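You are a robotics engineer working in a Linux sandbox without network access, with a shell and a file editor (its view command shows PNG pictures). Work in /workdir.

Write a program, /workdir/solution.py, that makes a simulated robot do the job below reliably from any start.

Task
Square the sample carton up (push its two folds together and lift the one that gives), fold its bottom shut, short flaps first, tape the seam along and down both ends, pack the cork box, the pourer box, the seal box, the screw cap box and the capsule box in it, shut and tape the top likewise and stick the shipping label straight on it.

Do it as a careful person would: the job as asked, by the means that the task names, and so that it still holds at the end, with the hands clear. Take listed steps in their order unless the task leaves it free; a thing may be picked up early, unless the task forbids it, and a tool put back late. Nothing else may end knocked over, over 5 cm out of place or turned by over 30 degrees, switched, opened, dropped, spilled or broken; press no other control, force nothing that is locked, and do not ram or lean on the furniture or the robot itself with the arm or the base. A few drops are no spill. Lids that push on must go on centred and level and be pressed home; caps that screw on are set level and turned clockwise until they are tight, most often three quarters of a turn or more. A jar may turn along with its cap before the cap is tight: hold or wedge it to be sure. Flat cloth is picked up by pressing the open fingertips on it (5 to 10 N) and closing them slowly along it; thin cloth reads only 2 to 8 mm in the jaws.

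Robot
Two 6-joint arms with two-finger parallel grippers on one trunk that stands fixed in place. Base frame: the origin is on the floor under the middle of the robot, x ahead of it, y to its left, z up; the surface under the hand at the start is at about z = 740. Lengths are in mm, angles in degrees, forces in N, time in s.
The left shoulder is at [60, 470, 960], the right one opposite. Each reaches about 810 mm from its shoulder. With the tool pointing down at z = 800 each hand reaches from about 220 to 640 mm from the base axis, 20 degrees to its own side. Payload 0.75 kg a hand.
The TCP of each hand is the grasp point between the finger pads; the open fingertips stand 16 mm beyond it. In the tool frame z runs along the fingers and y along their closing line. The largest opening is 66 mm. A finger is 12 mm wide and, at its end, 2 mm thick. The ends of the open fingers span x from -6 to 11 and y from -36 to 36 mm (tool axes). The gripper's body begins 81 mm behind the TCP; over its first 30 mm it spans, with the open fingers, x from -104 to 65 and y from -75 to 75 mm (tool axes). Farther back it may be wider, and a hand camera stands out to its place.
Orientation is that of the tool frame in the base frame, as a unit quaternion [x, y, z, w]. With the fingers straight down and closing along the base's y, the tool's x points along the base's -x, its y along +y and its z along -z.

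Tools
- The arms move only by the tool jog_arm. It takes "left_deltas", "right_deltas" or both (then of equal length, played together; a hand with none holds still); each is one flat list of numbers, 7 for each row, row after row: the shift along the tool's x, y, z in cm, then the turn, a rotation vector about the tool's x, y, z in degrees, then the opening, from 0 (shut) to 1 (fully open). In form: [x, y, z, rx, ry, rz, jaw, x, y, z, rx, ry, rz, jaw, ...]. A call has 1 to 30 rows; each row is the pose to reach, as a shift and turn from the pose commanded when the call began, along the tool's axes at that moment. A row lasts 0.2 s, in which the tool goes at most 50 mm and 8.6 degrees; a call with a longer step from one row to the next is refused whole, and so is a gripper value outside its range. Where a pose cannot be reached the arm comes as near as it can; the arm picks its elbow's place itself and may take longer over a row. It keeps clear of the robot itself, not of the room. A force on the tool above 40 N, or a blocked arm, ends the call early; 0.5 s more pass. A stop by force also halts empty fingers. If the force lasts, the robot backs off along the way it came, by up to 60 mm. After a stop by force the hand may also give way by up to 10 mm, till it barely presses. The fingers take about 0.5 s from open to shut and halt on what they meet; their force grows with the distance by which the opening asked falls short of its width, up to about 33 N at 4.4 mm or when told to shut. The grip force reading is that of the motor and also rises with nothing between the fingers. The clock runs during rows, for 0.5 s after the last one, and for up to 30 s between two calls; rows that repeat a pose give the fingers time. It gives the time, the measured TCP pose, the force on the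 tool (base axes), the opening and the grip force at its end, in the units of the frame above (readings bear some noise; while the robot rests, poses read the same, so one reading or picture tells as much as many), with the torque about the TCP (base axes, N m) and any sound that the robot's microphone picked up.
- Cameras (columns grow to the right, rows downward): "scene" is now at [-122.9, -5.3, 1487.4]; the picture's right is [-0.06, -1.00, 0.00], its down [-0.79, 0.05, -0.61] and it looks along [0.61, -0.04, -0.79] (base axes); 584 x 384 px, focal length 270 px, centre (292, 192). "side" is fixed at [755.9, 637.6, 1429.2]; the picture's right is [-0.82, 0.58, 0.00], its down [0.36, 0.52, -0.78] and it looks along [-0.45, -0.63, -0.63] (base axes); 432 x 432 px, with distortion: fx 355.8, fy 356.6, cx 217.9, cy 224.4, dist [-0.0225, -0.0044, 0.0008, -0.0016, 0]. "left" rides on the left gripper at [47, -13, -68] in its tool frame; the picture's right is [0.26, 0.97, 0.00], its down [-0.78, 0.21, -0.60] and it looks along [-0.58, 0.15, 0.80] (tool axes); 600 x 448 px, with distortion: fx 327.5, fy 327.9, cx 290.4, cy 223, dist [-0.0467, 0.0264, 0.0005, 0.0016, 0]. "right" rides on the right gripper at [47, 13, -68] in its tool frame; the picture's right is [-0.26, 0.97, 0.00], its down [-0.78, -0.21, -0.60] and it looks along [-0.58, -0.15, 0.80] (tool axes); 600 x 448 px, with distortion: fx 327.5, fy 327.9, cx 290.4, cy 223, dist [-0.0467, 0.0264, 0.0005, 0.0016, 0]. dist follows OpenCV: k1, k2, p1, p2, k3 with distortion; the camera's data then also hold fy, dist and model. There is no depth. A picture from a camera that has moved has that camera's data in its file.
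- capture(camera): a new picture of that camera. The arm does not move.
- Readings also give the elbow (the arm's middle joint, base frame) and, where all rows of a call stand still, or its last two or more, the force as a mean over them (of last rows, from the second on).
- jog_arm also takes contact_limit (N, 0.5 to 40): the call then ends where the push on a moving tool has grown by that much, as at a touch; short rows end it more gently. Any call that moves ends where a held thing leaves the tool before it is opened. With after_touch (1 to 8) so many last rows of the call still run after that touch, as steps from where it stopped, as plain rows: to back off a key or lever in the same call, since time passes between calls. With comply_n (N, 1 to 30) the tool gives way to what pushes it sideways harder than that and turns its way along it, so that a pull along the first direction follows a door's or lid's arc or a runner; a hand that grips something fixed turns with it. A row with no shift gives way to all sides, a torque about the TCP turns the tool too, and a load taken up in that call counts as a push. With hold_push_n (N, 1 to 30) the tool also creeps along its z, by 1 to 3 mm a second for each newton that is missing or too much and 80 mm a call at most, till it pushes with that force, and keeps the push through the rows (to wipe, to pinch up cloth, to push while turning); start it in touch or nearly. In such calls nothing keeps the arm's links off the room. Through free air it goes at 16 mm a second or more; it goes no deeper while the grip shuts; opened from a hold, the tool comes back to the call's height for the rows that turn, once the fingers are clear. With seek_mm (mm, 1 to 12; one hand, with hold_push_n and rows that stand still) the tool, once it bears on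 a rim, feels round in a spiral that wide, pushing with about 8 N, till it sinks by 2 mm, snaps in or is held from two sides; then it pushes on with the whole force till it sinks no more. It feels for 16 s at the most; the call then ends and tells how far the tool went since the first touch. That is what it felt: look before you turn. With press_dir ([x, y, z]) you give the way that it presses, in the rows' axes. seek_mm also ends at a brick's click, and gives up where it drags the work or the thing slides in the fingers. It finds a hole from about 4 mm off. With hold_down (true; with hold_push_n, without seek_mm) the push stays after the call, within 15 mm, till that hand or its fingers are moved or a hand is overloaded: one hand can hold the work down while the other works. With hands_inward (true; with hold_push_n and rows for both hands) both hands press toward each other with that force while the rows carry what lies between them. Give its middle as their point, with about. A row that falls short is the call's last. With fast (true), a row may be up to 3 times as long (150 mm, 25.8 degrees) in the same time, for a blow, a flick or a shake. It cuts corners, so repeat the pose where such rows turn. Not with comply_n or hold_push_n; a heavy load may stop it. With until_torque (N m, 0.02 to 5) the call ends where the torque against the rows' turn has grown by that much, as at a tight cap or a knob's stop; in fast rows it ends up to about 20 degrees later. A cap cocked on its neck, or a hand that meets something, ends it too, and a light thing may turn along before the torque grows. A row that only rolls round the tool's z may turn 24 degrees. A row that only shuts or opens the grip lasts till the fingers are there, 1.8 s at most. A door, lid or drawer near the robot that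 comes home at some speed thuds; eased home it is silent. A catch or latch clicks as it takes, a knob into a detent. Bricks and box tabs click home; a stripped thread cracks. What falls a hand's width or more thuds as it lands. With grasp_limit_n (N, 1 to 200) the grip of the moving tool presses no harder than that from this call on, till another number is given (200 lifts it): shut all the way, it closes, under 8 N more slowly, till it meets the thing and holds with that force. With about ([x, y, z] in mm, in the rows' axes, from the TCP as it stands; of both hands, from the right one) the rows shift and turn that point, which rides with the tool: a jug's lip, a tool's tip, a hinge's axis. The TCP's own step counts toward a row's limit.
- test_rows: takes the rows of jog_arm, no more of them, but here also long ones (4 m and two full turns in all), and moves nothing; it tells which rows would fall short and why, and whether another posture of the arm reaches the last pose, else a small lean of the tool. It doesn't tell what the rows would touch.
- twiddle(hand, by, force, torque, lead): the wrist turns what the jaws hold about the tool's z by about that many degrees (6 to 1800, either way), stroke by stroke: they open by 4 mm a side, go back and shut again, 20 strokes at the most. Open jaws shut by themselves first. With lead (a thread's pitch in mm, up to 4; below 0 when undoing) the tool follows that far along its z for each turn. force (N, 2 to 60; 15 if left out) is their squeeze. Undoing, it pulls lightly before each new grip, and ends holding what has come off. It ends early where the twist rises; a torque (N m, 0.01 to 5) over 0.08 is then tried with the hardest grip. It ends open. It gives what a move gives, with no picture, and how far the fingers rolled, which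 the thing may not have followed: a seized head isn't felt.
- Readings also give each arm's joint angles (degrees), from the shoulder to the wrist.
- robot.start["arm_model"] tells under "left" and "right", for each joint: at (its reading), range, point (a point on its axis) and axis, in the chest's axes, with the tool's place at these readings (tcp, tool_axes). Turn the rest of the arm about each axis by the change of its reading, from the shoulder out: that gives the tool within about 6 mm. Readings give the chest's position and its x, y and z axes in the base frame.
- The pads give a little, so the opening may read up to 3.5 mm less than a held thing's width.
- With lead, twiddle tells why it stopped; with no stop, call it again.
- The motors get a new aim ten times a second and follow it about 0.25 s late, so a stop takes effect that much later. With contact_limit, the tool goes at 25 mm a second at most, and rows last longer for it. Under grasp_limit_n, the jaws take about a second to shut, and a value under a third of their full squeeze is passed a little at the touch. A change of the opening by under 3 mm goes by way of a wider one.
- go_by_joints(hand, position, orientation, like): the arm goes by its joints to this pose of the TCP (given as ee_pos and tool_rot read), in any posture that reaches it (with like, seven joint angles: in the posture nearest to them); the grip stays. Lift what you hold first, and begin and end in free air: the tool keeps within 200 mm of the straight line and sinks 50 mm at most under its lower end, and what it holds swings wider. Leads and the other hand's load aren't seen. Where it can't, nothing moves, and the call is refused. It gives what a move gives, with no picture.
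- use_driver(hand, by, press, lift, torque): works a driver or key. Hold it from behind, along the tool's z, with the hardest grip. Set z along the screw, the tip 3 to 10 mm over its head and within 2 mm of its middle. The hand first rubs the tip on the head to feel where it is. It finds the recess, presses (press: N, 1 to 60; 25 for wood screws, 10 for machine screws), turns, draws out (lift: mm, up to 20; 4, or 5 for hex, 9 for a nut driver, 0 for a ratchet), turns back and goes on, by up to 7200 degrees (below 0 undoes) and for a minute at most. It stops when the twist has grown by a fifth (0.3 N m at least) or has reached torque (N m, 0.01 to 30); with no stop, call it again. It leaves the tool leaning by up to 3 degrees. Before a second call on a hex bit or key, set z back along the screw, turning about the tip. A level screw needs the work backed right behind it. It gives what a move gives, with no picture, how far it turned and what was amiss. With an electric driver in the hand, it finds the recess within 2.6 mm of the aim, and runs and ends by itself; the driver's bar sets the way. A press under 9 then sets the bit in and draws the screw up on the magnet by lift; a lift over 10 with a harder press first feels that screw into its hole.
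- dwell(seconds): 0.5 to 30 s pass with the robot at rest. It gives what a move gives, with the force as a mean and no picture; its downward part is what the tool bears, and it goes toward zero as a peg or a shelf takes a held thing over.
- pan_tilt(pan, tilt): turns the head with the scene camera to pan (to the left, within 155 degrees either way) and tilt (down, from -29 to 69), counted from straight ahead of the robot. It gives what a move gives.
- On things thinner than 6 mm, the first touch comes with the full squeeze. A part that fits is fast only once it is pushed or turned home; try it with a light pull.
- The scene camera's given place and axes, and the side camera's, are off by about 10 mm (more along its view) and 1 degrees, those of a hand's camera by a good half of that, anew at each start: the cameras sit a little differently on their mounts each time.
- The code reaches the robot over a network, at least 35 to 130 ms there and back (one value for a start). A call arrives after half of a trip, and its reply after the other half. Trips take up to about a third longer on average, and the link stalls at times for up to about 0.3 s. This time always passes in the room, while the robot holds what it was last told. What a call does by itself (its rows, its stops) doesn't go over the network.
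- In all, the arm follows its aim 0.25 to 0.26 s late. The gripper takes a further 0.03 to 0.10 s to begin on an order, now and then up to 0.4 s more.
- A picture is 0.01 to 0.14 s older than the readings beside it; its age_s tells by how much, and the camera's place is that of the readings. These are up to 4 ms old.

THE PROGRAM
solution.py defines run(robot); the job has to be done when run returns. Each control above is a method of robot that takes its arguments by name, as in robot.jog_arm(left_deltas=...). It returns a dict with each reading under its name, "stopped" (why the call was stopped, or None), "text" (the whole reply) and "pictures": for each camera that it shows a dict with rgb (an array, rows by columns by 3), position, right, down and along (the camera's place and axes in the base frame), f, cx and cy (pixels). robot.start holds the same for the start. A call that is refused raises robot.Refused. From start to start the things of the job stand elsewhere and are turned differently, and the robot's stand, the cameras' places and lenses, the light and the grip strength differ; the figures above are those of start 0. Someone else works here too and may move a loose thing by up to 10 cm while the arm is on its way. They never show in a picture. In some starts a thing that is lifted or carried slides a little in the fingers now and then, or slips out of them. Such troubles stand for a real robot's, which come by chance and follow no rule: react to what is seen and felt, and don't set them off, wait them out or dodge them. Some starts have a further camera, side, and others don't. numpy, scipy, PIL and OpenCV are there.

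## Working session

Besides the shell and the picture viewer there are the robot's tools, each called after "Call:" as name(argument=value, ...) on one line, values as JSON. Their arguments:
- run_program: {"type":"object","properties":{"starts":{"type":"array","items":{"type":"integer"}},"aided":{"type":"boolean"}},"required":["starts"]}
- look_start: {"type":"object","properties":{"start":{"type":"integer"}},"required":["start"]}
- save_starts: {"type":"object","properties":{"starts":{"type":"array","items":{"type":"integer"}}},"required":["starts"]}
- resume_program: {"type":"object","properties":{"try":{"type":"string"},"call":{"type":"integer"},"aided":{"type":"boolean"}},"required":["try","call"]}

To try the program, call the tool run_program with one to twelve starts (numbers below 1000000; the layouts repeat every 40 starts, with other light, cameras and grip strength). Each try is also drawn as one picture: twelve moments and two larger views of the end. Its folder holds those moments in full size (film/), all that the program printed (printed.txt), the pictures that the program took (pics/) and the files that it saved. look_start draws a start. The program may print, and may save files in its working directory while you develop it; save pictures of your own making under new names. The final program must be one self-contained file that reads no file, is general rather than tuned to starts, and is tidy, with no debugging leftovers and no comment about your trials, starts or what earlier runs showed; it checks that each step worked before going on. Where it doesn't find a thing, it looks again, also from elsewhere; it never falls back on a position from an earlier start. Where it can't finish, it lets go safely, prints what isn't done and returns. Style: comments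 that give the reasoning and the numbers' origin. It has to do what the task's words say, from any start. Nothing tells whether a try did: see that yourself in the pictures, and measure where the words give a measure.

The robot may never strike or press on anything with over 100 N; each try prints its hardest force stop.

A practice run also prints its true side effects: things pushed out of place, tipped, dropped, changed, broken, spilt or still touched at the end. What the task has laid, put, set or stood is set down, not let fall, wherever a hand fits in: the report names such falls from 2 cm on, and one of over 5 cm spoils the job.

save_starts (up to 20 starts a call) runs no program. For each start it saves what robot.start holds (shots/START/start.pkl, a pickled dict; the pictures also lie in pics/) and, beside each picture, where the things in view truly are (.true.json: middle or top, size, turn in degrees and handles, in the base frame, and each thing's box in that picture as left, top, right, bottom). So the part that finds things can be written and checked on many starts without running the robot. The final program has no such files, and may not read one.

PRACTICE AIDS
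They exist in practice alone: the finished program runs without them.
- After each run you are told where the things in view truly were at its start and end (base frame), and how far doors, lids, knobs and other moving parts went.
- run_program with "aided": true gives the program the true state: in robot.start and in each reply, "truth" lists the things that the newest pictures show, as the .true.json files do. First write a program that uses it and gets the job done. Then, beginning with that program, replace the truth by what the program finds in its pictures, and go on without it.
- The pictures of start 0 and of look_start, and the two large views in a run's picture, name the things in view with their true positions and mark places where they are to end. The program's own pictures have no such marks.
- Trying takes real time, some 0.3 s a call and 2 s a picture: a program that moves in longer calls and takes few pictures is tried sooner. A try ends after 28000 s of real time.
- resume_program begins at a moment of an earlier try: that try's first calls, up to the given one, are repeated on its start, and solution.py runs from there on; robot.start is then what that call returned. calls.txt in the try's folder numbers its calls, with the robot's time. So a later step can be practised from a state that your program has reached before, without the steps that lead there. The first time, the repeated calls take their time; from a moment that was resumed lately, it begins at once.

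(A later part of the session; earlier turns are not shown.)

```bash
cd /workdir && cat src/flaps.py src/job.py
```

```text
from square import *

TUCKED, SPRUNG, SHUT = (52, 52, 0, 0), (87, 87, 48, 48), (90, 90, 90, 90)
HALF_DONE = [(87, 87, 22, 48), (87, 87, 48, 22), (60, 60, 22, 22), TUCKED]
FINGER_U, FINGER_PITCH = 96.0, 49.0
TURNED, SLACK = 52.0, 21.0
PUSH_U = {"left": -FINGER_U, "right": -15.0}

def fingers_inward(C, h, over, pitch=FINGER_PITCH, roll=0):
    return turn(C.u, roll) @ aimed(C.yaw - C.skew + 90 + 90 * SIDE[h], pitch, 180 * over)

def on_short_flap(C, h, over, angle, r, v, off=0, pitch=FINGER_PITCH):
    """The open fingertips on the short flap at this hand's end, r from its crease; the middle between them is at v."""
    x = np.interp(angle - pitch, [-15, 15], [9, -4] if over else [-4, 9])
    torque = np.interp(angle, [0, 12, 90], [0, 50, 105]) * (off == 0)
    return Stop(tip_at(C.on_flap(SIDE[h] > 0, angle, r, v, off), fingers_inward(C, h, over, pitch), x), (-SIDE[h] * cosd(angle) * C.u - sind(angle) * UP) * torque / r, 1.0)

def tucking_way(C, h, over):
    """Both open fingertips push the short flap in: one near its middle, one toward the corner that is still a little sharp."""
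    def at(angle, off=0):
        D = C.placed(C.x, C.y, C.yaw, np.interp(angle, [0, 20], [C.skew, 0]))
        return on_short_flap(D, h, over, angle, np.interp(angle, [0, 90], [56, 43]), 20 * SIDE[h] * (C.rim == BOTTOM_UP), off, 37)

    return [at(0, 35), at(0, 8)] + [at(angle) for angle in np.linspace(0, 100, 11)] + [at(80), at(55, 1), at(35, 25)]

def on_long_flap(C, h, side, over, angle, r=53.5, off=0, u=None):
    """The left hand's outer fingertip on the long flap on this side, or the right hand's shut ones, which lean outward to clear it."""
    R, jaw = (fingers_inward(C, h, over), 1.0) if h == "left" else (fingers_inward(C, h, over, 58, -14 * side), 0.0)
    T = tip_at(C.on_flap(2 + (side > 0), angle, r, u or PUSH_U[h], off), R, x=-4 if over else 9, y=(35 * jaw - 2) * np.sign(side * C.v @ R[:, 1]))
    return Stop(T, (-side * cosd(angle) * C.v - sind(angle) * UP) * (0.5 + angle / 30) * (off == 0), jaw)

def flap_way(C, h, side, over):
    """The jaws come astride the long flap on this side and the inner finger folds the short flap down. They clamp the long flap and turn it in,
    bring it back to where it is slack, and then push it shut."""
    C, rest, start = C.folded(), min(C.flaps[SIDE[h] > 0] - 10, 50), max(C.flaps[2 + (side > 0)], SLACK)
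    short = lambda angle, off=0: on_short_flap(C, h, over, angle, np.interp(angle, [0, 80], [48, LENGTH / 2 - FINGER_U]), side * WIDTH / 2, off)
    turned = lambda angle: swung(short(91).pose, C.at(0, side * WIDTH / 2, 0), C.u, side * angle)
    long = lambda *at, **kw: on_long_flap(C, h, side, over, *at, **kw)
    if h == "left":
        out = [Stop(shifted(turned(SLACK), 13 * UP), jaw=1.0), long(SLACK, 28, 24)]
    else:
        out = [Stop(shifted(turned(SLACK), 10 * UP), jaw=0.4), Stop(shifted(turned(SLACK), 48 * C.u + 14 * UP)), long(SLACK, off=22, u=145)]
    return dict(short=[Stop(shifted(short(rest, 12).pose, (28 + rest / 3) * SIDE[h] * C.u + 15 * UP)), short(rest, 12)] + [short(a) for a in np.linspace(rest, 91, 10)],
                turn=[Stop(turned(a)) for a in np.linspace(0, TURNED, 4)[1:]],
                out=[Stop(turned(SLACK), FREE), Stop(turned(SLACK), jaw=0.15), *out],
                long=[long(start, off=15)] + [long(a) for a in np.linspace(start, 90, 8)])

def pressing_way(C):
    """The left hand comes down astride the seam, a fingertip on each long flap. Its camera hangs below and so looks along the seam."""
    on = on_long_flap(C.folded(), "left", 1, 0, 90, u=-82).pose
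    return [Stop(shifted(on, z * UP - back * C.u), -force * UP, 1.0) for back, z, force in ((25, 75, 0), (0, 58, 0), (0, 40, 1), (0, 0, 6), (0, 0, 10))]

class Folder(Squarer):
    def best_flap_style(self, C, h, side, room):
        """The left hand works on this side of the seam and clamps its long flap, the right one on the other."""
        poses = lambda style: [stop.pose for part in flap_way(C, h, *style).values() for stop in part]
        return best_of([(-SIDE[h] * side, over) for over in (0, 1)], lambda style, floor: self.rate(h, poses(style), hand_points(66), room, floor))

    def lagging(self, *hands):
        return max(gap(self.tcp(h), self.want(h))[0] for h in hands)

    def best_tuck(self, C, h, room):
        return best_of((0, 1), lambda over, floor: self.rate(h, poses_of(tucking_way(C, h, over)), hand_points(66), room, floor))

    def tuck(self):
        plan = lambda: {h: tucking_way(self.carton, h, self.best_tuck(self.carton, h, self.room(["carton"]))[1]) for h in HANDS}
        self.approach(plan, dict(left=1.0, right=1.0), lambda: self.carton.T, self.follow_carton)
        way = plan()
        for part in (slice(0, 5), slice(5, 9), slice(9, 13), slice(13, None)):
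            self.lead("a short flap", **{h: way[h][part] for h in HANDS}, step=7)
            self.watch("tuck")
        self.place(self.carton.folded(*TUCKED))
        self.follow_carton(self.glance(*HANDS))

    def flap_ways(self):
        # The hands press on the two corners that are still a little sharp, which squares the carton; overturning swaps them.
        C, room = self.carton, self.room(["carton"])
        return {h: flap_way(C, h, *self.best_flap_style(C, h, 1 if C.rim == UPRIGHT else -1, room)[1]) for h in HANDS}

    def sweep(self, h, way):
        self.trim[h] = np.zeros(6)
        self.lead("a long flap", **{h: way[:-4]}, step=12)
        self.watch("50")
        if self.lagging(h) < 18:
            self.lead("a long flap", **{h: way[-4:] + [Stop(push=-10 * UP)]}, step=7)
            self.watch("90")
        if self.lagging(h) > 16:
            raise Stuck("the flaps jam")

    def fold_flaps(self):
        self.approach(lambda: {h: way["short"][:1] for h, way in self.flap_ways().items()}, dict(left=1.0, right=1.0), lambda: self.carton.T, self.follow_carton)
        way = self.flap_ways()
        self.lead("a short flap", **{h: way[h]["short"] for h in HANDS}, step=7)
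        self.watch("down")
        self.settle(*HANDS, tol=2)
        self.watch("settled")
        self.lead("a long flap", **{h: Stop(jaw=0.0) for h in HANDS}, hold=2)
        self.watch("clamped")
        if self.lagging(*HANDS) > 14:
            raise Stuck("the long flaps are not between the jaws")
        self.lead("a long flap", **{h: way[h]["turn"] for h in HANDS}, deg=5)
        self.watch("turned")
        self.place(self.carton.folded(*SPRUNG))
        self.lead("a long flap", left=Stop(push=-5 * UP))
        for h in ("right", "left"):
            self.lead("a long flap", **{h: way[h]["out"][:3]}, deg=5, hold=1)
            self.watch("opened")
            self.sweep(h, way[h]["out"][3:] + way[h]["long"])

    def finish_flaps(self):
        """One long flap already holds the short ones down: that one is pressed shut first, and then the other goes freely."""
        plan = lambda: {h: [Stop(shifted(way["long"][0].pose, 45 * UP)), *way["long"]] for h, way in self.flap_ways().items()}
        way = self.approach(plan, dict(left=1.0, right=0.0), lambda: self.carton.T, self.follow_carton)
        left_first = self.carton.flaps[2 + (self.carton.rim == UPRIGHT)] > 40
        for h in HANDS if left_first else HANDS[::-1]:
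            self.sweep(h, way[h])

    def shut_flaps(self):
        """Fold the short flaps in and the long ones over them; let go, the long ones spring back halfway."""
        for _ in range(4):
            try:
                if not any(self.carton.flaps):
                    self.tuck()
                self.finish_flaps() if max(self.carton.flaps[2:]) > 40 else self.fold_flaps()
                self.lead("a long flap", right=[Stop(push=FREE), shifted(self.want("right"), 90 * UP + 40 * self.carton.u)], step=20)
                self.lift_left()
                self.place(self.carton.folded(*SPRUNG))
            except Stuck as trouble:
                self.note("trouble", trouble, None)
                self.let_go()
            self.follow_carton(self.glance(*HANDS), *{SPRUNG, *HALF_DONE} - {self.carton.flaps})
            if self.carton.flaps == SPRUNG:
                return
        raise Stuck("the flaps do not fold")

    def press_shut(self):
        plan = lambda: {"left": pressing_way(self.carton)}
        self.lead("the long flaps", **self.approach(plan, dict(left=1.0), lambda: self.carton.T, self.follow_carton), step=8)
        self.place(self.carton.folded(*SHUT))
        self.watch("pressed")

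    def lift_left(self):
        self.lead("the flaps", left=[Stop(push=FREE), shifted(self.want("left"), 90 * UP)], step=14)
from label import *

def near(x, y, yaw, xs, ys, yaws):
    """Places around this one, the nearest first."""
    steps = sorted(product(xs, ys, yaws), key=lambda d: np.hypot(d[0], d[1]) + 3 * abs(d[2]))
    return [np.add([x, y, yaw], d) for d in steps]

def low_points(poses, opening):
    P = np.vstack([apply(T, hand_points(opening)) for T in poses])
    return P[P[:, 2] < TABLE + 55]

def swept(C, carry, step, margin=0):
    shell = apply(inv(middle(C)), skin([(T, np.add(size, 2 * margin)) for T, size in C.blocks()], step))
    return np.vstack([apply(M, shell) for M in carry.frames])

class Job(Labeller):
    def fixtures(self):
        return Blocks([block for name in ("gun", "label", "leaflet") for block in self.things[name]])

    def rate_taping(self, x, floor):
        C, room = Carton(*x, BOTTOM_UP), self.room(["flat carton", "carton", "gun", *BOXES])
        value = min(self.fixtures().distance(skin(C.blocks(), 40)) - 15, self.inside_table(C.at(-LENGTH / 2, -WIDTH / 2, 0)) / 5 + 14)
        gun, upright = np.vstack([hand_points(22), apply(inv(GUN_HUNG), skin(GUN, 40))]), Carton(*x, UPRIGHT)
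        ways = [[gun_over(D, *stop[:3]) @ GUN_HUNG for stage in tape_way(45, -58) for stop in stage.stops] for D in (C, upright)]
        checks = [lambda way=way: self.rate("right", way, gun, room, floor) + 6 for way in ways] + [lambda: self.rate("left", poses_of(pressing_way(C)), hand_points(66), room, floor)]
        return least(value, floor, checks + [lambda h=h: self.best_flap_style(upright, h, 1, room)[0] for h in HANDS])

    def rate_carries(self, carries, value, floor):
        room = self.room(["flat carton", "carton", *BOXES])
        checks = [lambda c=c: self.fixtures().distance(swept(*c, 40)) - 10 for c in carries]
        return least(value, floor, checks + [lambda c=c, h=h: best_of(*self.carry_options(h, *c, room))[0] for c in carries for h in HANDS])

    def to_taping(self, C):
        return shifting(C, self.taping)

    def rate_folding(self, x, floor):
        C, room = Carton(*x, BOTTOM_UP, SPRUNG), self.room(["flat carton", "carton", *BOXES])
        value = least(self.inside_table(C.at(0, -WIDTH / 2, 0)), floor, [lambda h=h: self.best_flap_style(C, h, -1, room)[0] for h in HANDS])
        taped = C.folded(*SHUT)
        value = min(value, self.fixtures().distance(swept(taped, overturning(taped, Carton(*x, UPRIGHT)), 40)) - 8)
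        return self.rate_carries([(C, self.to_taping(C))], value, floor)

    def packing_carries(self, x):
        """x: the packing place, and whether the carton goes there while it is turned over or only afterwards."""
        taped, packing = self.folding.folded(*SHUT), Carton(*x[:3], UPRIGHT)
        landing = packing if x[3] else packing.placed(x[0], self.folding.y, self.folding.yaw)
        return [(taped, overturning(taped, landing)), (packing, self.to_taping(packing))] + [(landing, shifting(landing, packing))] * (not x[3])

    def rate_packing(self, x, floor):
        C = Carton(*x[:3], UPRIGHT)
        return self.rate_carries(self.packing_carries(x), min(self.inside_table(C.at(0, -40, 0)), (612 - np.hypot(*(x[:2] - SHOULDER["left"][:2]))) / 3), floor)

    def lay_out(self):
        """Choose where the carton is taped, folded and packed, and gather the points near the table that it and the left hand will pass."""
        self.taping = Carton(*self.choose("tape the carton", near(370, -190, -49, range(-15, 46, 15), range(-20, 41, 10), range(-6, 7, 3)), self.rate_taping, 10), BOTTOM_UP)
        self.folding = Carton(*self.choose("fold the carton", near(360, -130, -90, range(-30, 61, 15), range(-30, 31, 15), (-5, 0, 5)), self.rate_folding, 10), BOTTOM_UP)
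        places = near(355, -40, -77, range(-45, 46, 15), range(-30, 46, 15), (-8, 0, 8))
        x = self.choose("pack the carton", [np.r_[place, direct] for direct in (1, 0) for place in places], self.rate_packing, 5)
        self.packing, self.landing = Carton(*x[:3], UPRIGHT), self.packing_carries(x)[0][1].result
        room, points = self.room(["flat carton", *BOXES]), []
        for C, carry in [(self.folding, self.to_taping(self.folding)), *self.packing_carries(x)]:
            P, style = swept(C, carry, 25, 15), best_of(*self.carry_options("left", C, carry, room))[1]
            points += [P[P[:, 2] < TABLE + 50], low_points(poses_of(carry_way("left", carry, *style)), 66)]
        self.keep_out = self.later = np.vstack(points)
        self.gun_home, self.gape = self.where["gun"], 2.0

    def make_room(self):
        x, reserve = self.flat_place()
        for _ in range(4):
            now, room = self.where["flat carton"], self.room(["flat carton", *BOXES])
            if travel(now, x) < 4 or self.rate_flat(now, -99) > max(reserve - 5, 0):
                x = now
            F, footprints = on_table(x), [skin(bulk("flat carton", y), 25) for y in np.linspace(now, x, 5)]
            ways = [(fold_way(F, "left", self.best_fold(F, "left", room)[1]), 0), (poses_of(raise_way(F, self.folding, "left", self.best_raise(F, "left", room)[1])), 66)]
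            self.keep_out = np.vstack([self.later, *footprints, *(low_points(*way) for way in ways)])
            self.clear()
            if x is now:
                return
            self.drag(x)

    def look_round(self):
        """See what has been moved meanwhile."""
        views = [self.view("scene")]
        for name in ("gun", "label", *BOXES):
            if name in self.where:
                self.spot(name, views, 0.6)
        if self.carton:
            self.follow_carton(views, *[SPRUNG] * (self.carton.flaps == SHUT))
        else:
            (self.follow_lying if self.gape > 10 else self.follow_flat)(views)
        for name in set(BOXES) & set(self.where) - set(self.things):
            self.retrieve(name)

    def withdraw(self):
        """Set a box that is still in the jaws down where it was taken, let go of all else and park the arms."""
        for h, (name, way) in list(self.holding.items()):
            with suppress(Stuck):
                self.release(h, name, [shifted(T, 2 * UP) for T in way[::-1]])
                self.put(name, self.where[name])
        self.holding.clear()
        self.let_go()
        self.park()

    def persist(self, step, tries=3):
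        """Do a step; where it gets stuck, let go, see how things lie now and begin it again."""
        for left in reversed(range(tries)):
            try:
                return step()
            except Stuck as trouble:
                if not left:
                    raise
                self.note("trouble", trouble, None)
                self.withdraw()
                self.look_round()

    def square(self):
        def once():
            while self.gape < 30:
                height = next(heights, None)
                if not height:
                    raise Stuck("the flat carton does not open")
                self.make_room()
                self.open_up(height)
            self.stand_up()

        heights = iter((10.5, 10.5, 11, 10, 11.5, 10.5, 9.5, 12))
        self.persist(once, 5)
        self.keep_out = self.later

    def move_carton(self, make):
        def once():
            self.clear()
            self.carry(make)

        self.look_round()
        self.persist(once)

    def close_bottom(self):
        self.persist(self.shut_flaps, 2)
        self.move_carton(self.to_taping)

    def close_top(self):
        self.move_carton(self.to_taping)
        self.persist(self.shut_flaps, 2)

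    def seal(self):
        def once():
            if self.carton.flaps == SHUT and not self.bare_stretches():
                return
            if travel([self.carton.x, self.carton.y, self.carton.yaw], [self.taping.x, self.taping.y, self.taping.yaw]) > 35:
                self.carry(self.to_taping)
            self.press_shut()
            self.spot_carton([self.peek("right", self.carton.at(60, 0, -30), (260, 400)), self.view("scene")])
            self.take_gun()
            try:
                self.tape()
            finally:
                self.put_gun_back()
            self.lift_left()
            self.follow_carton(self.glance(*HANDS), SPRUNG)
            bare = self.bare_stretches()
            if bare:
                raise Stuck("the tape does not take on the " + " and the ".join(bare))

        self.persist(once, 4)
        if "gun" not in self.things or travel(self.where["gun"], self.gun_home) > 45:
            with suppress(Stuck):
                self.persist(lambda: (self.take_gun(), self.put_gun_back()), 2)

    def turn_over(self):
        self.move_carton(lambda C: shifting(C, self.folding))
        self.move_carton(lambda C: (overturning if C.rim == BOTTOM_UP else shifting)(C, self.landing))
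        if self.landing.y != self.packing.y:
            self.move_carton(lambda C: shifting(C, self.packing))

    def fill(self):
        def once():
            if not all(self.slot_plan(name, self.carton)[2] for name in BOXES if name in self.where):
                self.carry(lambda C: shifting(C, self.packing))
            self.park("right")
            for name in BOXES:
                if name in self.where:
                    self.pack(name)

        self.persist(once, 6)

    def label(self):
        def once():
            self.stick_label(self.take_label())
            self.park("left")
            return self.label_turn()

        for _ in range(3):
            self.look_round()
            turned = self.persist(once)
            self.park()
            if turned is not None or self.spot("label", [self.view("scene")], 0.6) is None:
                break
        if turned is None or abs(turned) > 8:
            raise Stuck("the label is not on the carton" if turned is None else f"the label lies {turned:.0f} degrees askew")

def run(robot):
    job = Job(robot)
    steps = [("find the things", job.survey), ("plan the work", job.lay_out), ("square the carton up", job.square), ("fold its bottom shut", job.close_bottom),
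             ("tape the bottom", job.seal), ("turn the carton over", job.turn_over), ("pack the boxes", job.fill), ("shut the top", job.close_top),
             ("tape the top", job.seal), ("stick the label on", job.label)]
    for k, (_, step) in enumerate(steps):
        try:
            step()
        except Stuck as trouble:
            with suppress(Stuck):
                job.withdraw()
            print(f"Stopped, as {trouble}. Not done: " + ", ".join(what for what, _ in steps[k:]) + ".")
            return
    print("The carton is packed, taped and labelled.")
```

```bash
cd /workdir && cat src/arms.py src/plan.py src/body.py
```

```text
from kin import *
from collections import namedtuple
from itertools import product

HANDS = ("left", "right")
STIFF = np.array([90.0, 135.0, 120.0, 35.0, 55.0, 10.0])
RUB = np.radians([0.08, 0.23, 0.22, 0.12, 0.13, 0.12])

Row = namedtuple("Row", "goal way sent jaw push")
Stop = namedtuple("Stop", "pose push jaw", defaults=(None, None, None))
FREE, FINGERTIP = np.zeros(3), np.array([0, 0, 16.0])

class Stuck(Exception):
    pass

def sag(hand, q):
    T, P, A = fk(hand, q, True)
    lever = lambda v, j: np.cross(v, UP) @ A[j]
    up, fore, z = unit(P[2] - P[0]), unit(P[3] - P[2]), T[:3, 2]
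    return np.radians([0, 0.81 * lever(up, 1) + 0.72 * lever(fore, 1) + 0.14 * lever(z, 1),
                       0.33 * lever(fore, 2) + 0.15 * lever(z, 2), 0.5 * lever(z, 3), 0.2 * lever(z, 4), 0])

class Arms:
    def __init__(self, robot):
        self.robot, self.last, self.calls = robot, robot.start, 0
        self.offset = {h: np.zeros(6) for h in HANDS}
        self.goal = {h: self.joints(h) for h in HANDS}
        self.sent = {h: fk(h, self.goal[h]) for h in HANDS}
        self.way = {h: np.zeros(6) for h in HANDS}
        self.trim = {h: np.zeros(6) for h in HANDS}
        self.load = {h: None for h in HANDS}
        self.push = {h: np.zeros(3) for h in HANDS}
        self.point = {h: FINGERTIP for h in HANDS}
        self.jaw = {h: 1.0 for h in HANDS}

    def call(self, name, **kw):
        self.calls += 1
        try:
            reply = getattr(self.robot, name)(**kw)
        except self.robot.Refused as reason:
            raise Stuck(f"{name} is refused: {reason}")
        if "left_ee_pos" in reply:
            self.last = reply
        return reply

    def read_joints(self, h):
        q = q_of(h, self.last[h + "_joint angles"])
        err = np.r_[self.last[h + "_ee_pos"] + SHOULDER[h] - RATED_SHOULDER[h] - fk(h, q)[:3, 3], 0, 0, 0]
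        J = jac(h, q) * np.array([1, 1, 1, 500, 500, 500])[:, None]
        return q + np.linalg.solve(J.T @ J + 2e4 * np.eye(6), J.T @ err)

    def recalibrate(self, h, offset, shift):
        self.goal[h] = self.goal[h] + offset - self.offset[h]
        self.sent[h] = shifted(self.sent[h], RATED_SHOULDER[h] + shift - SHOULDER[h])
        self.offset[h], SHOULDER[h] = offset, RATED_SHOULDER[h] + shift

    def joints(self, h):
        return self.read_joints(h) + self.offset[h]

    def tcp(self, h):
        return fk(h, self.joints(h))

    def want(self, h):
        return fk(h, self.goal[h])

    def opening(self, h):
        return self.last[h + "_opening"]

    def command(self, h, q, way, push):
        R, J = fk(h, q)[:3, :3], jac(h, q)
        give = lambda force, point: J.T @ np.r_[force, np.cross(R @ point, force)] * 1e-3 / STIFF
        weight, at = self.load[h] or (0, np.zeros(3))
        borne = sag(h, q) + give(weight * UP, at)
        return fk(h, q - self.offset[h] + self.trim[h] + borne + give(push, self.point[h]) + way * (RUB + 0.42 * np.abs(borne)))

    def play(self, paths, jaws=None, hold=0, pushes=None, **opts):
        """paths: hand -> true joint angles, row by row; jaws and pushes: hand -> one value, or one for each row."""
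        jaws, pushes = jaws or {}, pushes or {}
        hands = [h for h in HANDS if h in paths or h in jaws or h in pushes]
        rows = {h: [] for h in hands}
        last = {h: Row(self.goal[h], self.way[h], self.sent[h], self.jaw[h], self.push[h]) for h in hands}
        lists = {h: (paths.get(h) or [self.goal[h]], np.atleast_1d(jaws.get(h, self.jaw[h])), np.atleast_2d(pushes.get(h, self.push[h]))) for h in hands}
        for i in range(max(len(values) for h in hands for values in lists[h]) + hold):
            new = {}
            for h in hands:
                q, jaw, push = (values[min(i, len(values) - 1)] for values in lists[h])
                way = np.clip(last[h].way + (q - last[h].goal) / np.radians(0.12), -1, 1)
                new[h] = Row(q, way, self.command(h, q, way, push), float(jaw), push)
            parts = max(int(np.ceil(max(d / 48, a / 8.3, 1e-6))) for d, a in (gap(last[h].sent, new[h].sent) for h in hands))
            for h, f in product(hands, np.arange(1, parts + 1) / parts):
                rows[h].append(new[h]._replace(goal=last[h].goal + f * (new[h].goal - last[h].goal), sent=blend(last[h].sent, new[h].sent, f)))
            last = new
        for a in range(0, len(rows[hands[0]]), 30):
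            deltas = {}
            for h in hands:
                steps = [(inv(self.sent[h]) @ row.sent, row.jaw) for row in rows[h][a:a + 30]]
                deltas[h + "_deltas"] = [float(x) for D, jaw in steps for x in (*D[:3, 3] / 10, *Rot.from_matrix(D[:3, :3]).as_rotvec(degrees=True), jaw)]
            reply = self.call("jog_arm", **deltas, **opts)
            for h in hands:
                self.goal[h], self.way[h], self.sent[h], self.jaw[h], self.push[h] = rows[h][a:a + 30][-1]
            self.report(reply)
            if reply["stopped"]:
                for h in hands:
                    self.way[h], self.push[h] = np.zeros(6), np.zeros(3)
                    self.resync(h)
                return reply["stopped"]

    def resync(self, h):
        self.goal[h], self.trim[h] = self.joints(h), np.zeros(6)
        self.sent[h] = self.command(h, self.goal[h], self.way[h], self.push[h])

    def report(self, reply):
        extra = [l for l in reply["text"].split("\n") if not l.startswith(("t:", "left_", "left joints", "right_", "right joints", "chest", "head", "stops so", "stopped in"))]
        if extra or reply["stopped"]:
            print("call", self.calls, reply["stopped"], extra)

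    def move(self, step=25.0, deg=7.0, hold=0, **ways):
        """Lead the hands in step through their stops (poses or Stops). A row covers `step` mm, `deg` degrees, 3 N or a quarter of the jaws' travel at most."""
        ways = {h: [w if isinstance(w, Stop) else Stop(w) for w in (way if isinstance(way, list) else [way])] for h, way in ways.items()}
        now = {h: Stop(self.want(h), self.push[h], self.jaw[h]) for h in ways}
        paths, pushes, jaws = ({h: [] for h in ways} for _ in range(3))
        for stops in zip(*ways.values()):
            to = {h: Stop(*(old if new is None else new for old, new in zip(now[h], stop))) for h, stop in zip(ways, stops)}
            rows = max(max(*np.divide(gap(now[h].pose, to[h].pose), (step, deg)), np.linalg.norm(to[h].push - now[h].push) / 3,
                           abs(to[h].jaw - now[h].jaw) * 4, 0.01) for h in ways)
            for h, f in product(ways, np.linspace(0, 1, int(np.ceil(rows - 1e-6)) + 1)[1:]):
                q = self.joints_for(h, blend(now[h].pose, to[h].pose, f))
                if np.abs(q - (paths[h] or [self.goal[h]])[-1]).max() > 0.9:
                    raise Stuck(f"the {h} wrist would have to flip")
                paths[h].append(q)
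                pushes[h].append(now[h].push + f * (to[h].push - now[h].push))
                jaws[h].append(now[h].jaw + f * (to[h].jaw - now[h].jaw))
            now = to
        return self.play(paths, jaws, hold, pushes)

    def joints_for(self, h, T):
        q = ik(h, T)
        if q is None or margin(q - self.offset[h]) < -1:
            raise Stuck(f"the {h} hand cannot reach {T[:3, 3].round()}")
        return q

    def grip(self, hold=3, opts={}, **jaws):
        return self.play({}, jaws, hold, **opts)

    def settle(self, *hands, tol=1.0):
        for _ in range(3 if tol > 0.7 else 6):
            off = [h for h in hands if gap(self.tcp(h), self.want(h))[0] > tol]
            if not off:
                return
            for h in off:
                self.trim[h] = self.trim[h] + 0.8 * (self.goal[h] - self.joints(h))
            self.play({h: [self.goal[h]] for h in off}, hold=1)
from arms import *
from body import *

REACH = 580.0
OTHER = {"left": "right", "right": "left"}
REST = {"left": np.radians([-10, -35, 105, 0, 75, 0]), "right": np.radians([10, -35, 105, 0, 75, 0])}

def best_of(options, rate, enough=12.0):
    """The first of the options (best liked first) with enough reserve, or else the one with the most; returns the reserve and the option."""
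    top, best = -99, None
    for option in options:
        value = rate(option, top)
        if value > top:
            top, best = value, option
        if top >= enough:
            break
    return top, best

def least(value, floor, checks):
    """The least of value and what the checks give; they are costly, so it stops once that is down to the floor."""
    for check in checks:
        if value > floor:
            value = min(value, check())
    return value

class Mover(Arms):
    def __init__(self, robot):
        super().__init__(robot)
        self.things = {}
        self.held = {h: np.zeros((0, 3)) for h in HANDS}

    def room(self, skip=(), **instead):
        things = {**self.things, **instead}
        return Blocks(FIXED + [b for name, blocks in things.items() if name not in skip for b in blocks])

    def shape(self, h, opening=None, spare=0):
        return np.vstack([hand_points(66 * self.jaw[h] if opening is None else opening, spare), self.held[h]])

    def ease(self, h, poses):
        """The least reserve, in degrees or half-millimetres, that the arm has in joint travel and reach along these poses."""
        worst, last = 99.0, None
        for T in poses:
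            q, d = ik(h, T), np.linalg.norm(wrist(h, T))
            if q is None or (last is not None and np.abs(q - last).max() > 1.6):
                return -50 - abs(d - 400) / 10
            worst, last = min(worst, margin(q - self.offset[h]), (REACH - d) / 1.5, (d - 215) / 2), q
        return worst

    def clearance(self, h, q, shape, room):
        return min(room.distance(apply(fk(h, q), shape)), room.distance(link_points(h, q)) - LINK_RADIUS)

    def apart(self, h, q, shape, q2=None):
        o = OTHER[h]
        q2 = self.goal[o] if q2 is None else q2
        mine, its = apply(fk(h, q), shape), apply(fk(o, q2), self.shape(o))
        a, b = link_points(h, q), link_points(o, q2)
        return min(cdist(mine, its).min() - 4, cdist(mine, b).min() - LINK_RADIUS, cdist(a, its).min() - LINK_RADIUS, cdist(a, b).min() - 2 * LINK_RADIUS)

    def rate(self, h, poses, shape, rooms, floor=-99, other=None):
        worst = self.ease(h, poses)
        for i, T in enumerate(poses):
            if worst < max(floor, -40):
                break
            q = ik(h, T)
            worst = min(worst, self.clearance(h, q, shape, rooms[i] if isinstance(rooms, list) else rooms) - 3)
            if other is not None:
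                worst = min(worst, self.apart(h, q, shape, other) - 8)
        return worst

    def choose(self, what, options, rate, enough=12.0):
        top, option = best_of(options, rate, enough)
        self.note(what, option, top)
        if top < -2:
            raise Stuck(f"there is no way to {what}")
        return option

    def note(self, what, best, top):
        print("  plan", what, best if np.size(np.array(best, object)) < 9 else "", round(top, 1))

    def route(self, h, goal, opening, slope):
        shape, room, start = self.shape(h, opening), self.room(), self.goal[h]
        free = lambda q: min(self.clearance(h, q, shape, room), self.apart(h, q, shape) - 5)
        ends = [(fk(h, q)[:3, 3], free(q) - 1.5) for q in (start, goal)]

        def leg(a, b):
            reach = np.abs(b - a) @ [600, 600, 450, 200, 250, 120]
            for q in np.linspace(a, b, int(reach / 22) + 3)[1:-1]:
                need = min([22] + [gap_ + slope * np.linalg.norm(fk(h, q)[:3, 3] - p) for p, gap_ in ends])
                if free(q) < need or margin(q - self.offset[h]) < -1:
                    return False
            return True

        def ways_out(q):
            T = fk(h, q)
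            for up, back in ((0, 0), (50, 0), (30, 50), (110, 20), (80, 90), (190, 60)):
                via = ik(h, shifted(backed(T, back), up * UP))
                if via is not None and np.abs(via - q).max() < 1.2 and (up == 0 or leg(q, via)):
                    yield via
            for lift in (20, 40):
                via = q - np.radians([0, lift, 0, 0, 0, 0])
                if leg(q, via):
                    yield via

        if leg(start, goal):
            return [goal]
        outs, ins = list(ways_out(start)), list(ways_out(goal))
        for a, b in sorted(((a, b) for a in outs for b in ins), key=lambda ab: np.abs(np.diff([start, *ab, goal], axis=0)).max(1).sum()):
            if leg(a, b):
                return [a, b, goal]
        rng = np.random.default_rng(0)
        for k in range(60):
            a, b = outs[rng.integers(len(outs))], ins[rng.integers(len(ins))]
            via = np.r_[REST[h][:3], (a + b)[3:] / 2] + np.radians(rng.normal(0, 1, 6) * [35, 15, 20, 30, 20, 30]) * (k > 0)
            if free(via) > 22 and leg(a, via) and leg(via, b):
                return [a, via, b, goal]

    def go(self, h, target, jaw=None, pace=1.0):
        goal = target if np.ndim(target) == 1 else ik(h, target)
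        if goal is None or margin(goal - self.offset[h]) < -1:
            raise Stuck(f"the {h} hand cannot reach {np.round(target[:3, 3])}")
        if gap(self.tcp(h), self.want(h))[0] > 9:
            self.resync(h)
        self.trim[h] = np.zeros(6)
        path, opening = [self.goal[h]], 66 * max(self.jaw[h], jaw or 0)
        route = self.route(h, goal, opening, 0.15) or self.route(h, goal, opening, 0)
        if not route:
            raise Stuck(f"the {h} arm finds no free way to {fk(h, goal)[:3, 3].round()}")
        for q in route:
            n = np.ceil(max(np.degrees(np.abs(q - path[-1])).max() / 7.5, gap(fk(h, q), fk(h, path[-1]))[0] / 42) / pace)
            path += list(np.linspace(path[-1], q, int(n) + 1)[1:])
        if len(path) > 1:
            path[-1:] = [0.75 * path[-1] + 0.25 * path[-2], path[-1]]
        stopped = self.play({h: path[1:] or path}, {} if jaw is None else {h: jaw})
        if stopped:
            raise Stuck(f"the {h} arm met something on its way: {stopped}")
from kin import *
from scipy.spatial.distance import cdist

TABLE = 740.0

def lattice(*ranges, step=15.0):
    axes = [np.linspace(a, b, max(2, int(np.ceil(abs(b - a) / step)) + 1)) for a, b in ranges]
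    P = np.stack(np.meshgrid(*axes, indexing="ij"), -1).reshape(-1, 3)
    return P[np.any((P == P.min(0)) | (P == P.max(0)), 1)]

def finger_points():
    P = []
    for z in (16, 8, -2, -12, -23, -34, -45, -57):
        f = min((16 - z) / 61, 1)
        for x in np.linspace(-4 - 21 * f, 9 + 16 * f, 2 if f < 0.2 else 3):
            P += [[x, 0, z], [x, 2 + 25 * f, z]]
    return np.array(P)

FINGER = finger_points()
PALM = np.vstack([lattice((-22, 22), (-76, 76), (-92, -68), step=24), lattice((45, 65), (-22, 22), (-92, -64), step=22),
                  lattice((-112, -65), (-25, 25), (-135, -92), step=25), lattice((-65, 45), (-15, 15), (-125, -95), step=30),
                  lattice((-32, 32), (-36, 36), (-230, -92), step=36)])
LINK_RADIUS = 32.0

def hand_points(opening, spare=0):
    """The gripper's skin in the tool frame, without the last `spare` mm of the fingers."""
    F = FINGER[FINGER[:, 2] <= 16 - spare] + [0, opening / 2, 0]
    return np.vstack([F, F * [1, -1, 1], PALM])

def link_points(hand, q):
    P = fk(hand, q, True)[1]
    return np.vstack([np.linspace(P[2], P[3], 9), np.linspace(P[0], P[2], 5)[1:-1]])

def skin(blocks, step=20.0):
    return np.vstack([apply(T, lattice(*[(-s / 2, s / 2) for s in size], step=step)) for T, size in blocks])

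class Blocks:
    """Upright or turned cuboids, each a (pose of its middle, size)."""
    def __init__(self, blocks):
        self.axes = np.hstack([T[:3, :3] for T, _ in blocks])
        self.origin = np.hstack([T[:3, 3] @ T[:3, :3] for T, _ in blocks])
        self.half = np.hstack([size for _, size in blocks]) / 2

    def distances(self, P):
        d = (np.abs(P @ self.axes - self.origin) - self.half).reshape(len(P), -1, 3)
        out = np.maximum(d, 0)
        return np.sqrt(np.einsum("ijk,ijk->ij", out, out)) + np.minimum(d.max(2), 0)

    def distance(self, P):
        return self.distances(P).min()

FIXED = [(pose([600, 0, TABLE - 50]), [1000, 2400, 100]), (pose([-100, 0, 783]), [500, 1300, 100]),
         (pose([-190, 0, 1200]), [120, 120, 800]), (pose([30, 470, 875]), [190, 130, 90]), (pose([30, -470, 875]), [190, 130, 90])]

LENGTH, WIDTH, FLAP, CARD = 244.0, 173.0, 86.0, 3.2
LONG_WALL, SHORT_WALL = 101.0, 94.0
BOTTOM_UP, UPRIGHT = FLAP + LONG_WALL, CARD / 2 + LONG_WALL

class Carton:
    """The opened carton standing on the table. u runs along the seam, away from the left arm; v across it; z up from the long flaps' creases.
    skew: how far its corners are from square."""
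    def __init__(self, x, y, yaw, rim, flaps=(0, 0, 0, 0), skew=0):
        self.x, self.y, self.yaw, self.rim, self.flaps, self.skew = x, y, yaw, rim, tuple(flaps), skew
        self.T = pose([x, y, TABLE + rim], yawed(yaw))
        self.u, self.v = self.T[:3, 0], self.T[:3, 1]

    def at(self, u, v, z):
        return apply(self.T, [u, v, z])

    def folded(self, *flaps):
        return Carton(self.x, self.y, self.yaw, self.rim, flaps)

    def placed(self, x, y, yaw, skew=0):
        return Carton(x, y, yaw, self.rim, self.flaps, skew)

    def hinge(self, k):
        """Frame on the crease of flap k (0, 1: short at -u, +u; 2, 3: long at -v, +v): x along it, y inward, z up."""
        across = yawed(-self.skew)[:, 1] * WIDTH / 2
        p, a = (((-LENGTH / 2, 0, -3.5), -90 - self.skew), ((LENGTH / 2, 0, -3.5), 90 - self.skew), (-across, 0), (across, 180))[k]
        return self.T @ pose(p, yawed(a))

    def on_flap(self, k, angle, r, along=0, off=0):
        """The point on the outer face of flap k, r from its crease, when the flap is folded in by that angle; `along` is its v or u."""
        return apply(self.hinge(k) @ pose([0, 0, 0], rx(np.radians(-angle))), [along * (-1, 1, 1, -1)[k], -CARD / 2 - off, r])

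    def blocks(self):
        out = []
        for k, angle in enumerate(self.flaps):
            H, width, depth = self.hinge(k), (WIDTH, LENGTH)[k > 1], self.rim - 3.5 * (k < 2)
            out.append((H @ pose([0, 0, -depth / 2]), [width, CARD, depth]))
            out.append((H @ pose([0, 0, 0], rx(np.radians(-angle))) @ pose([0, 0, FLAP / 2]), [width - 4, CARD, FLAP]))
        return out

# Gun frame: origin in the roller's middle, x along the handle toward the roller, y to the side where the tape runs, z along the roller.
ROLLER = 12.0
GUN = ([(pose([-229, -34, 0]), [132, 22, 28]), (pose([-26, -10, 0]), [60, 36, 56])]
       + [(pose([-103, -61, 0], yawed(a)), [99, 41, 58]) for a in (0, 45, 90, 135)])
```

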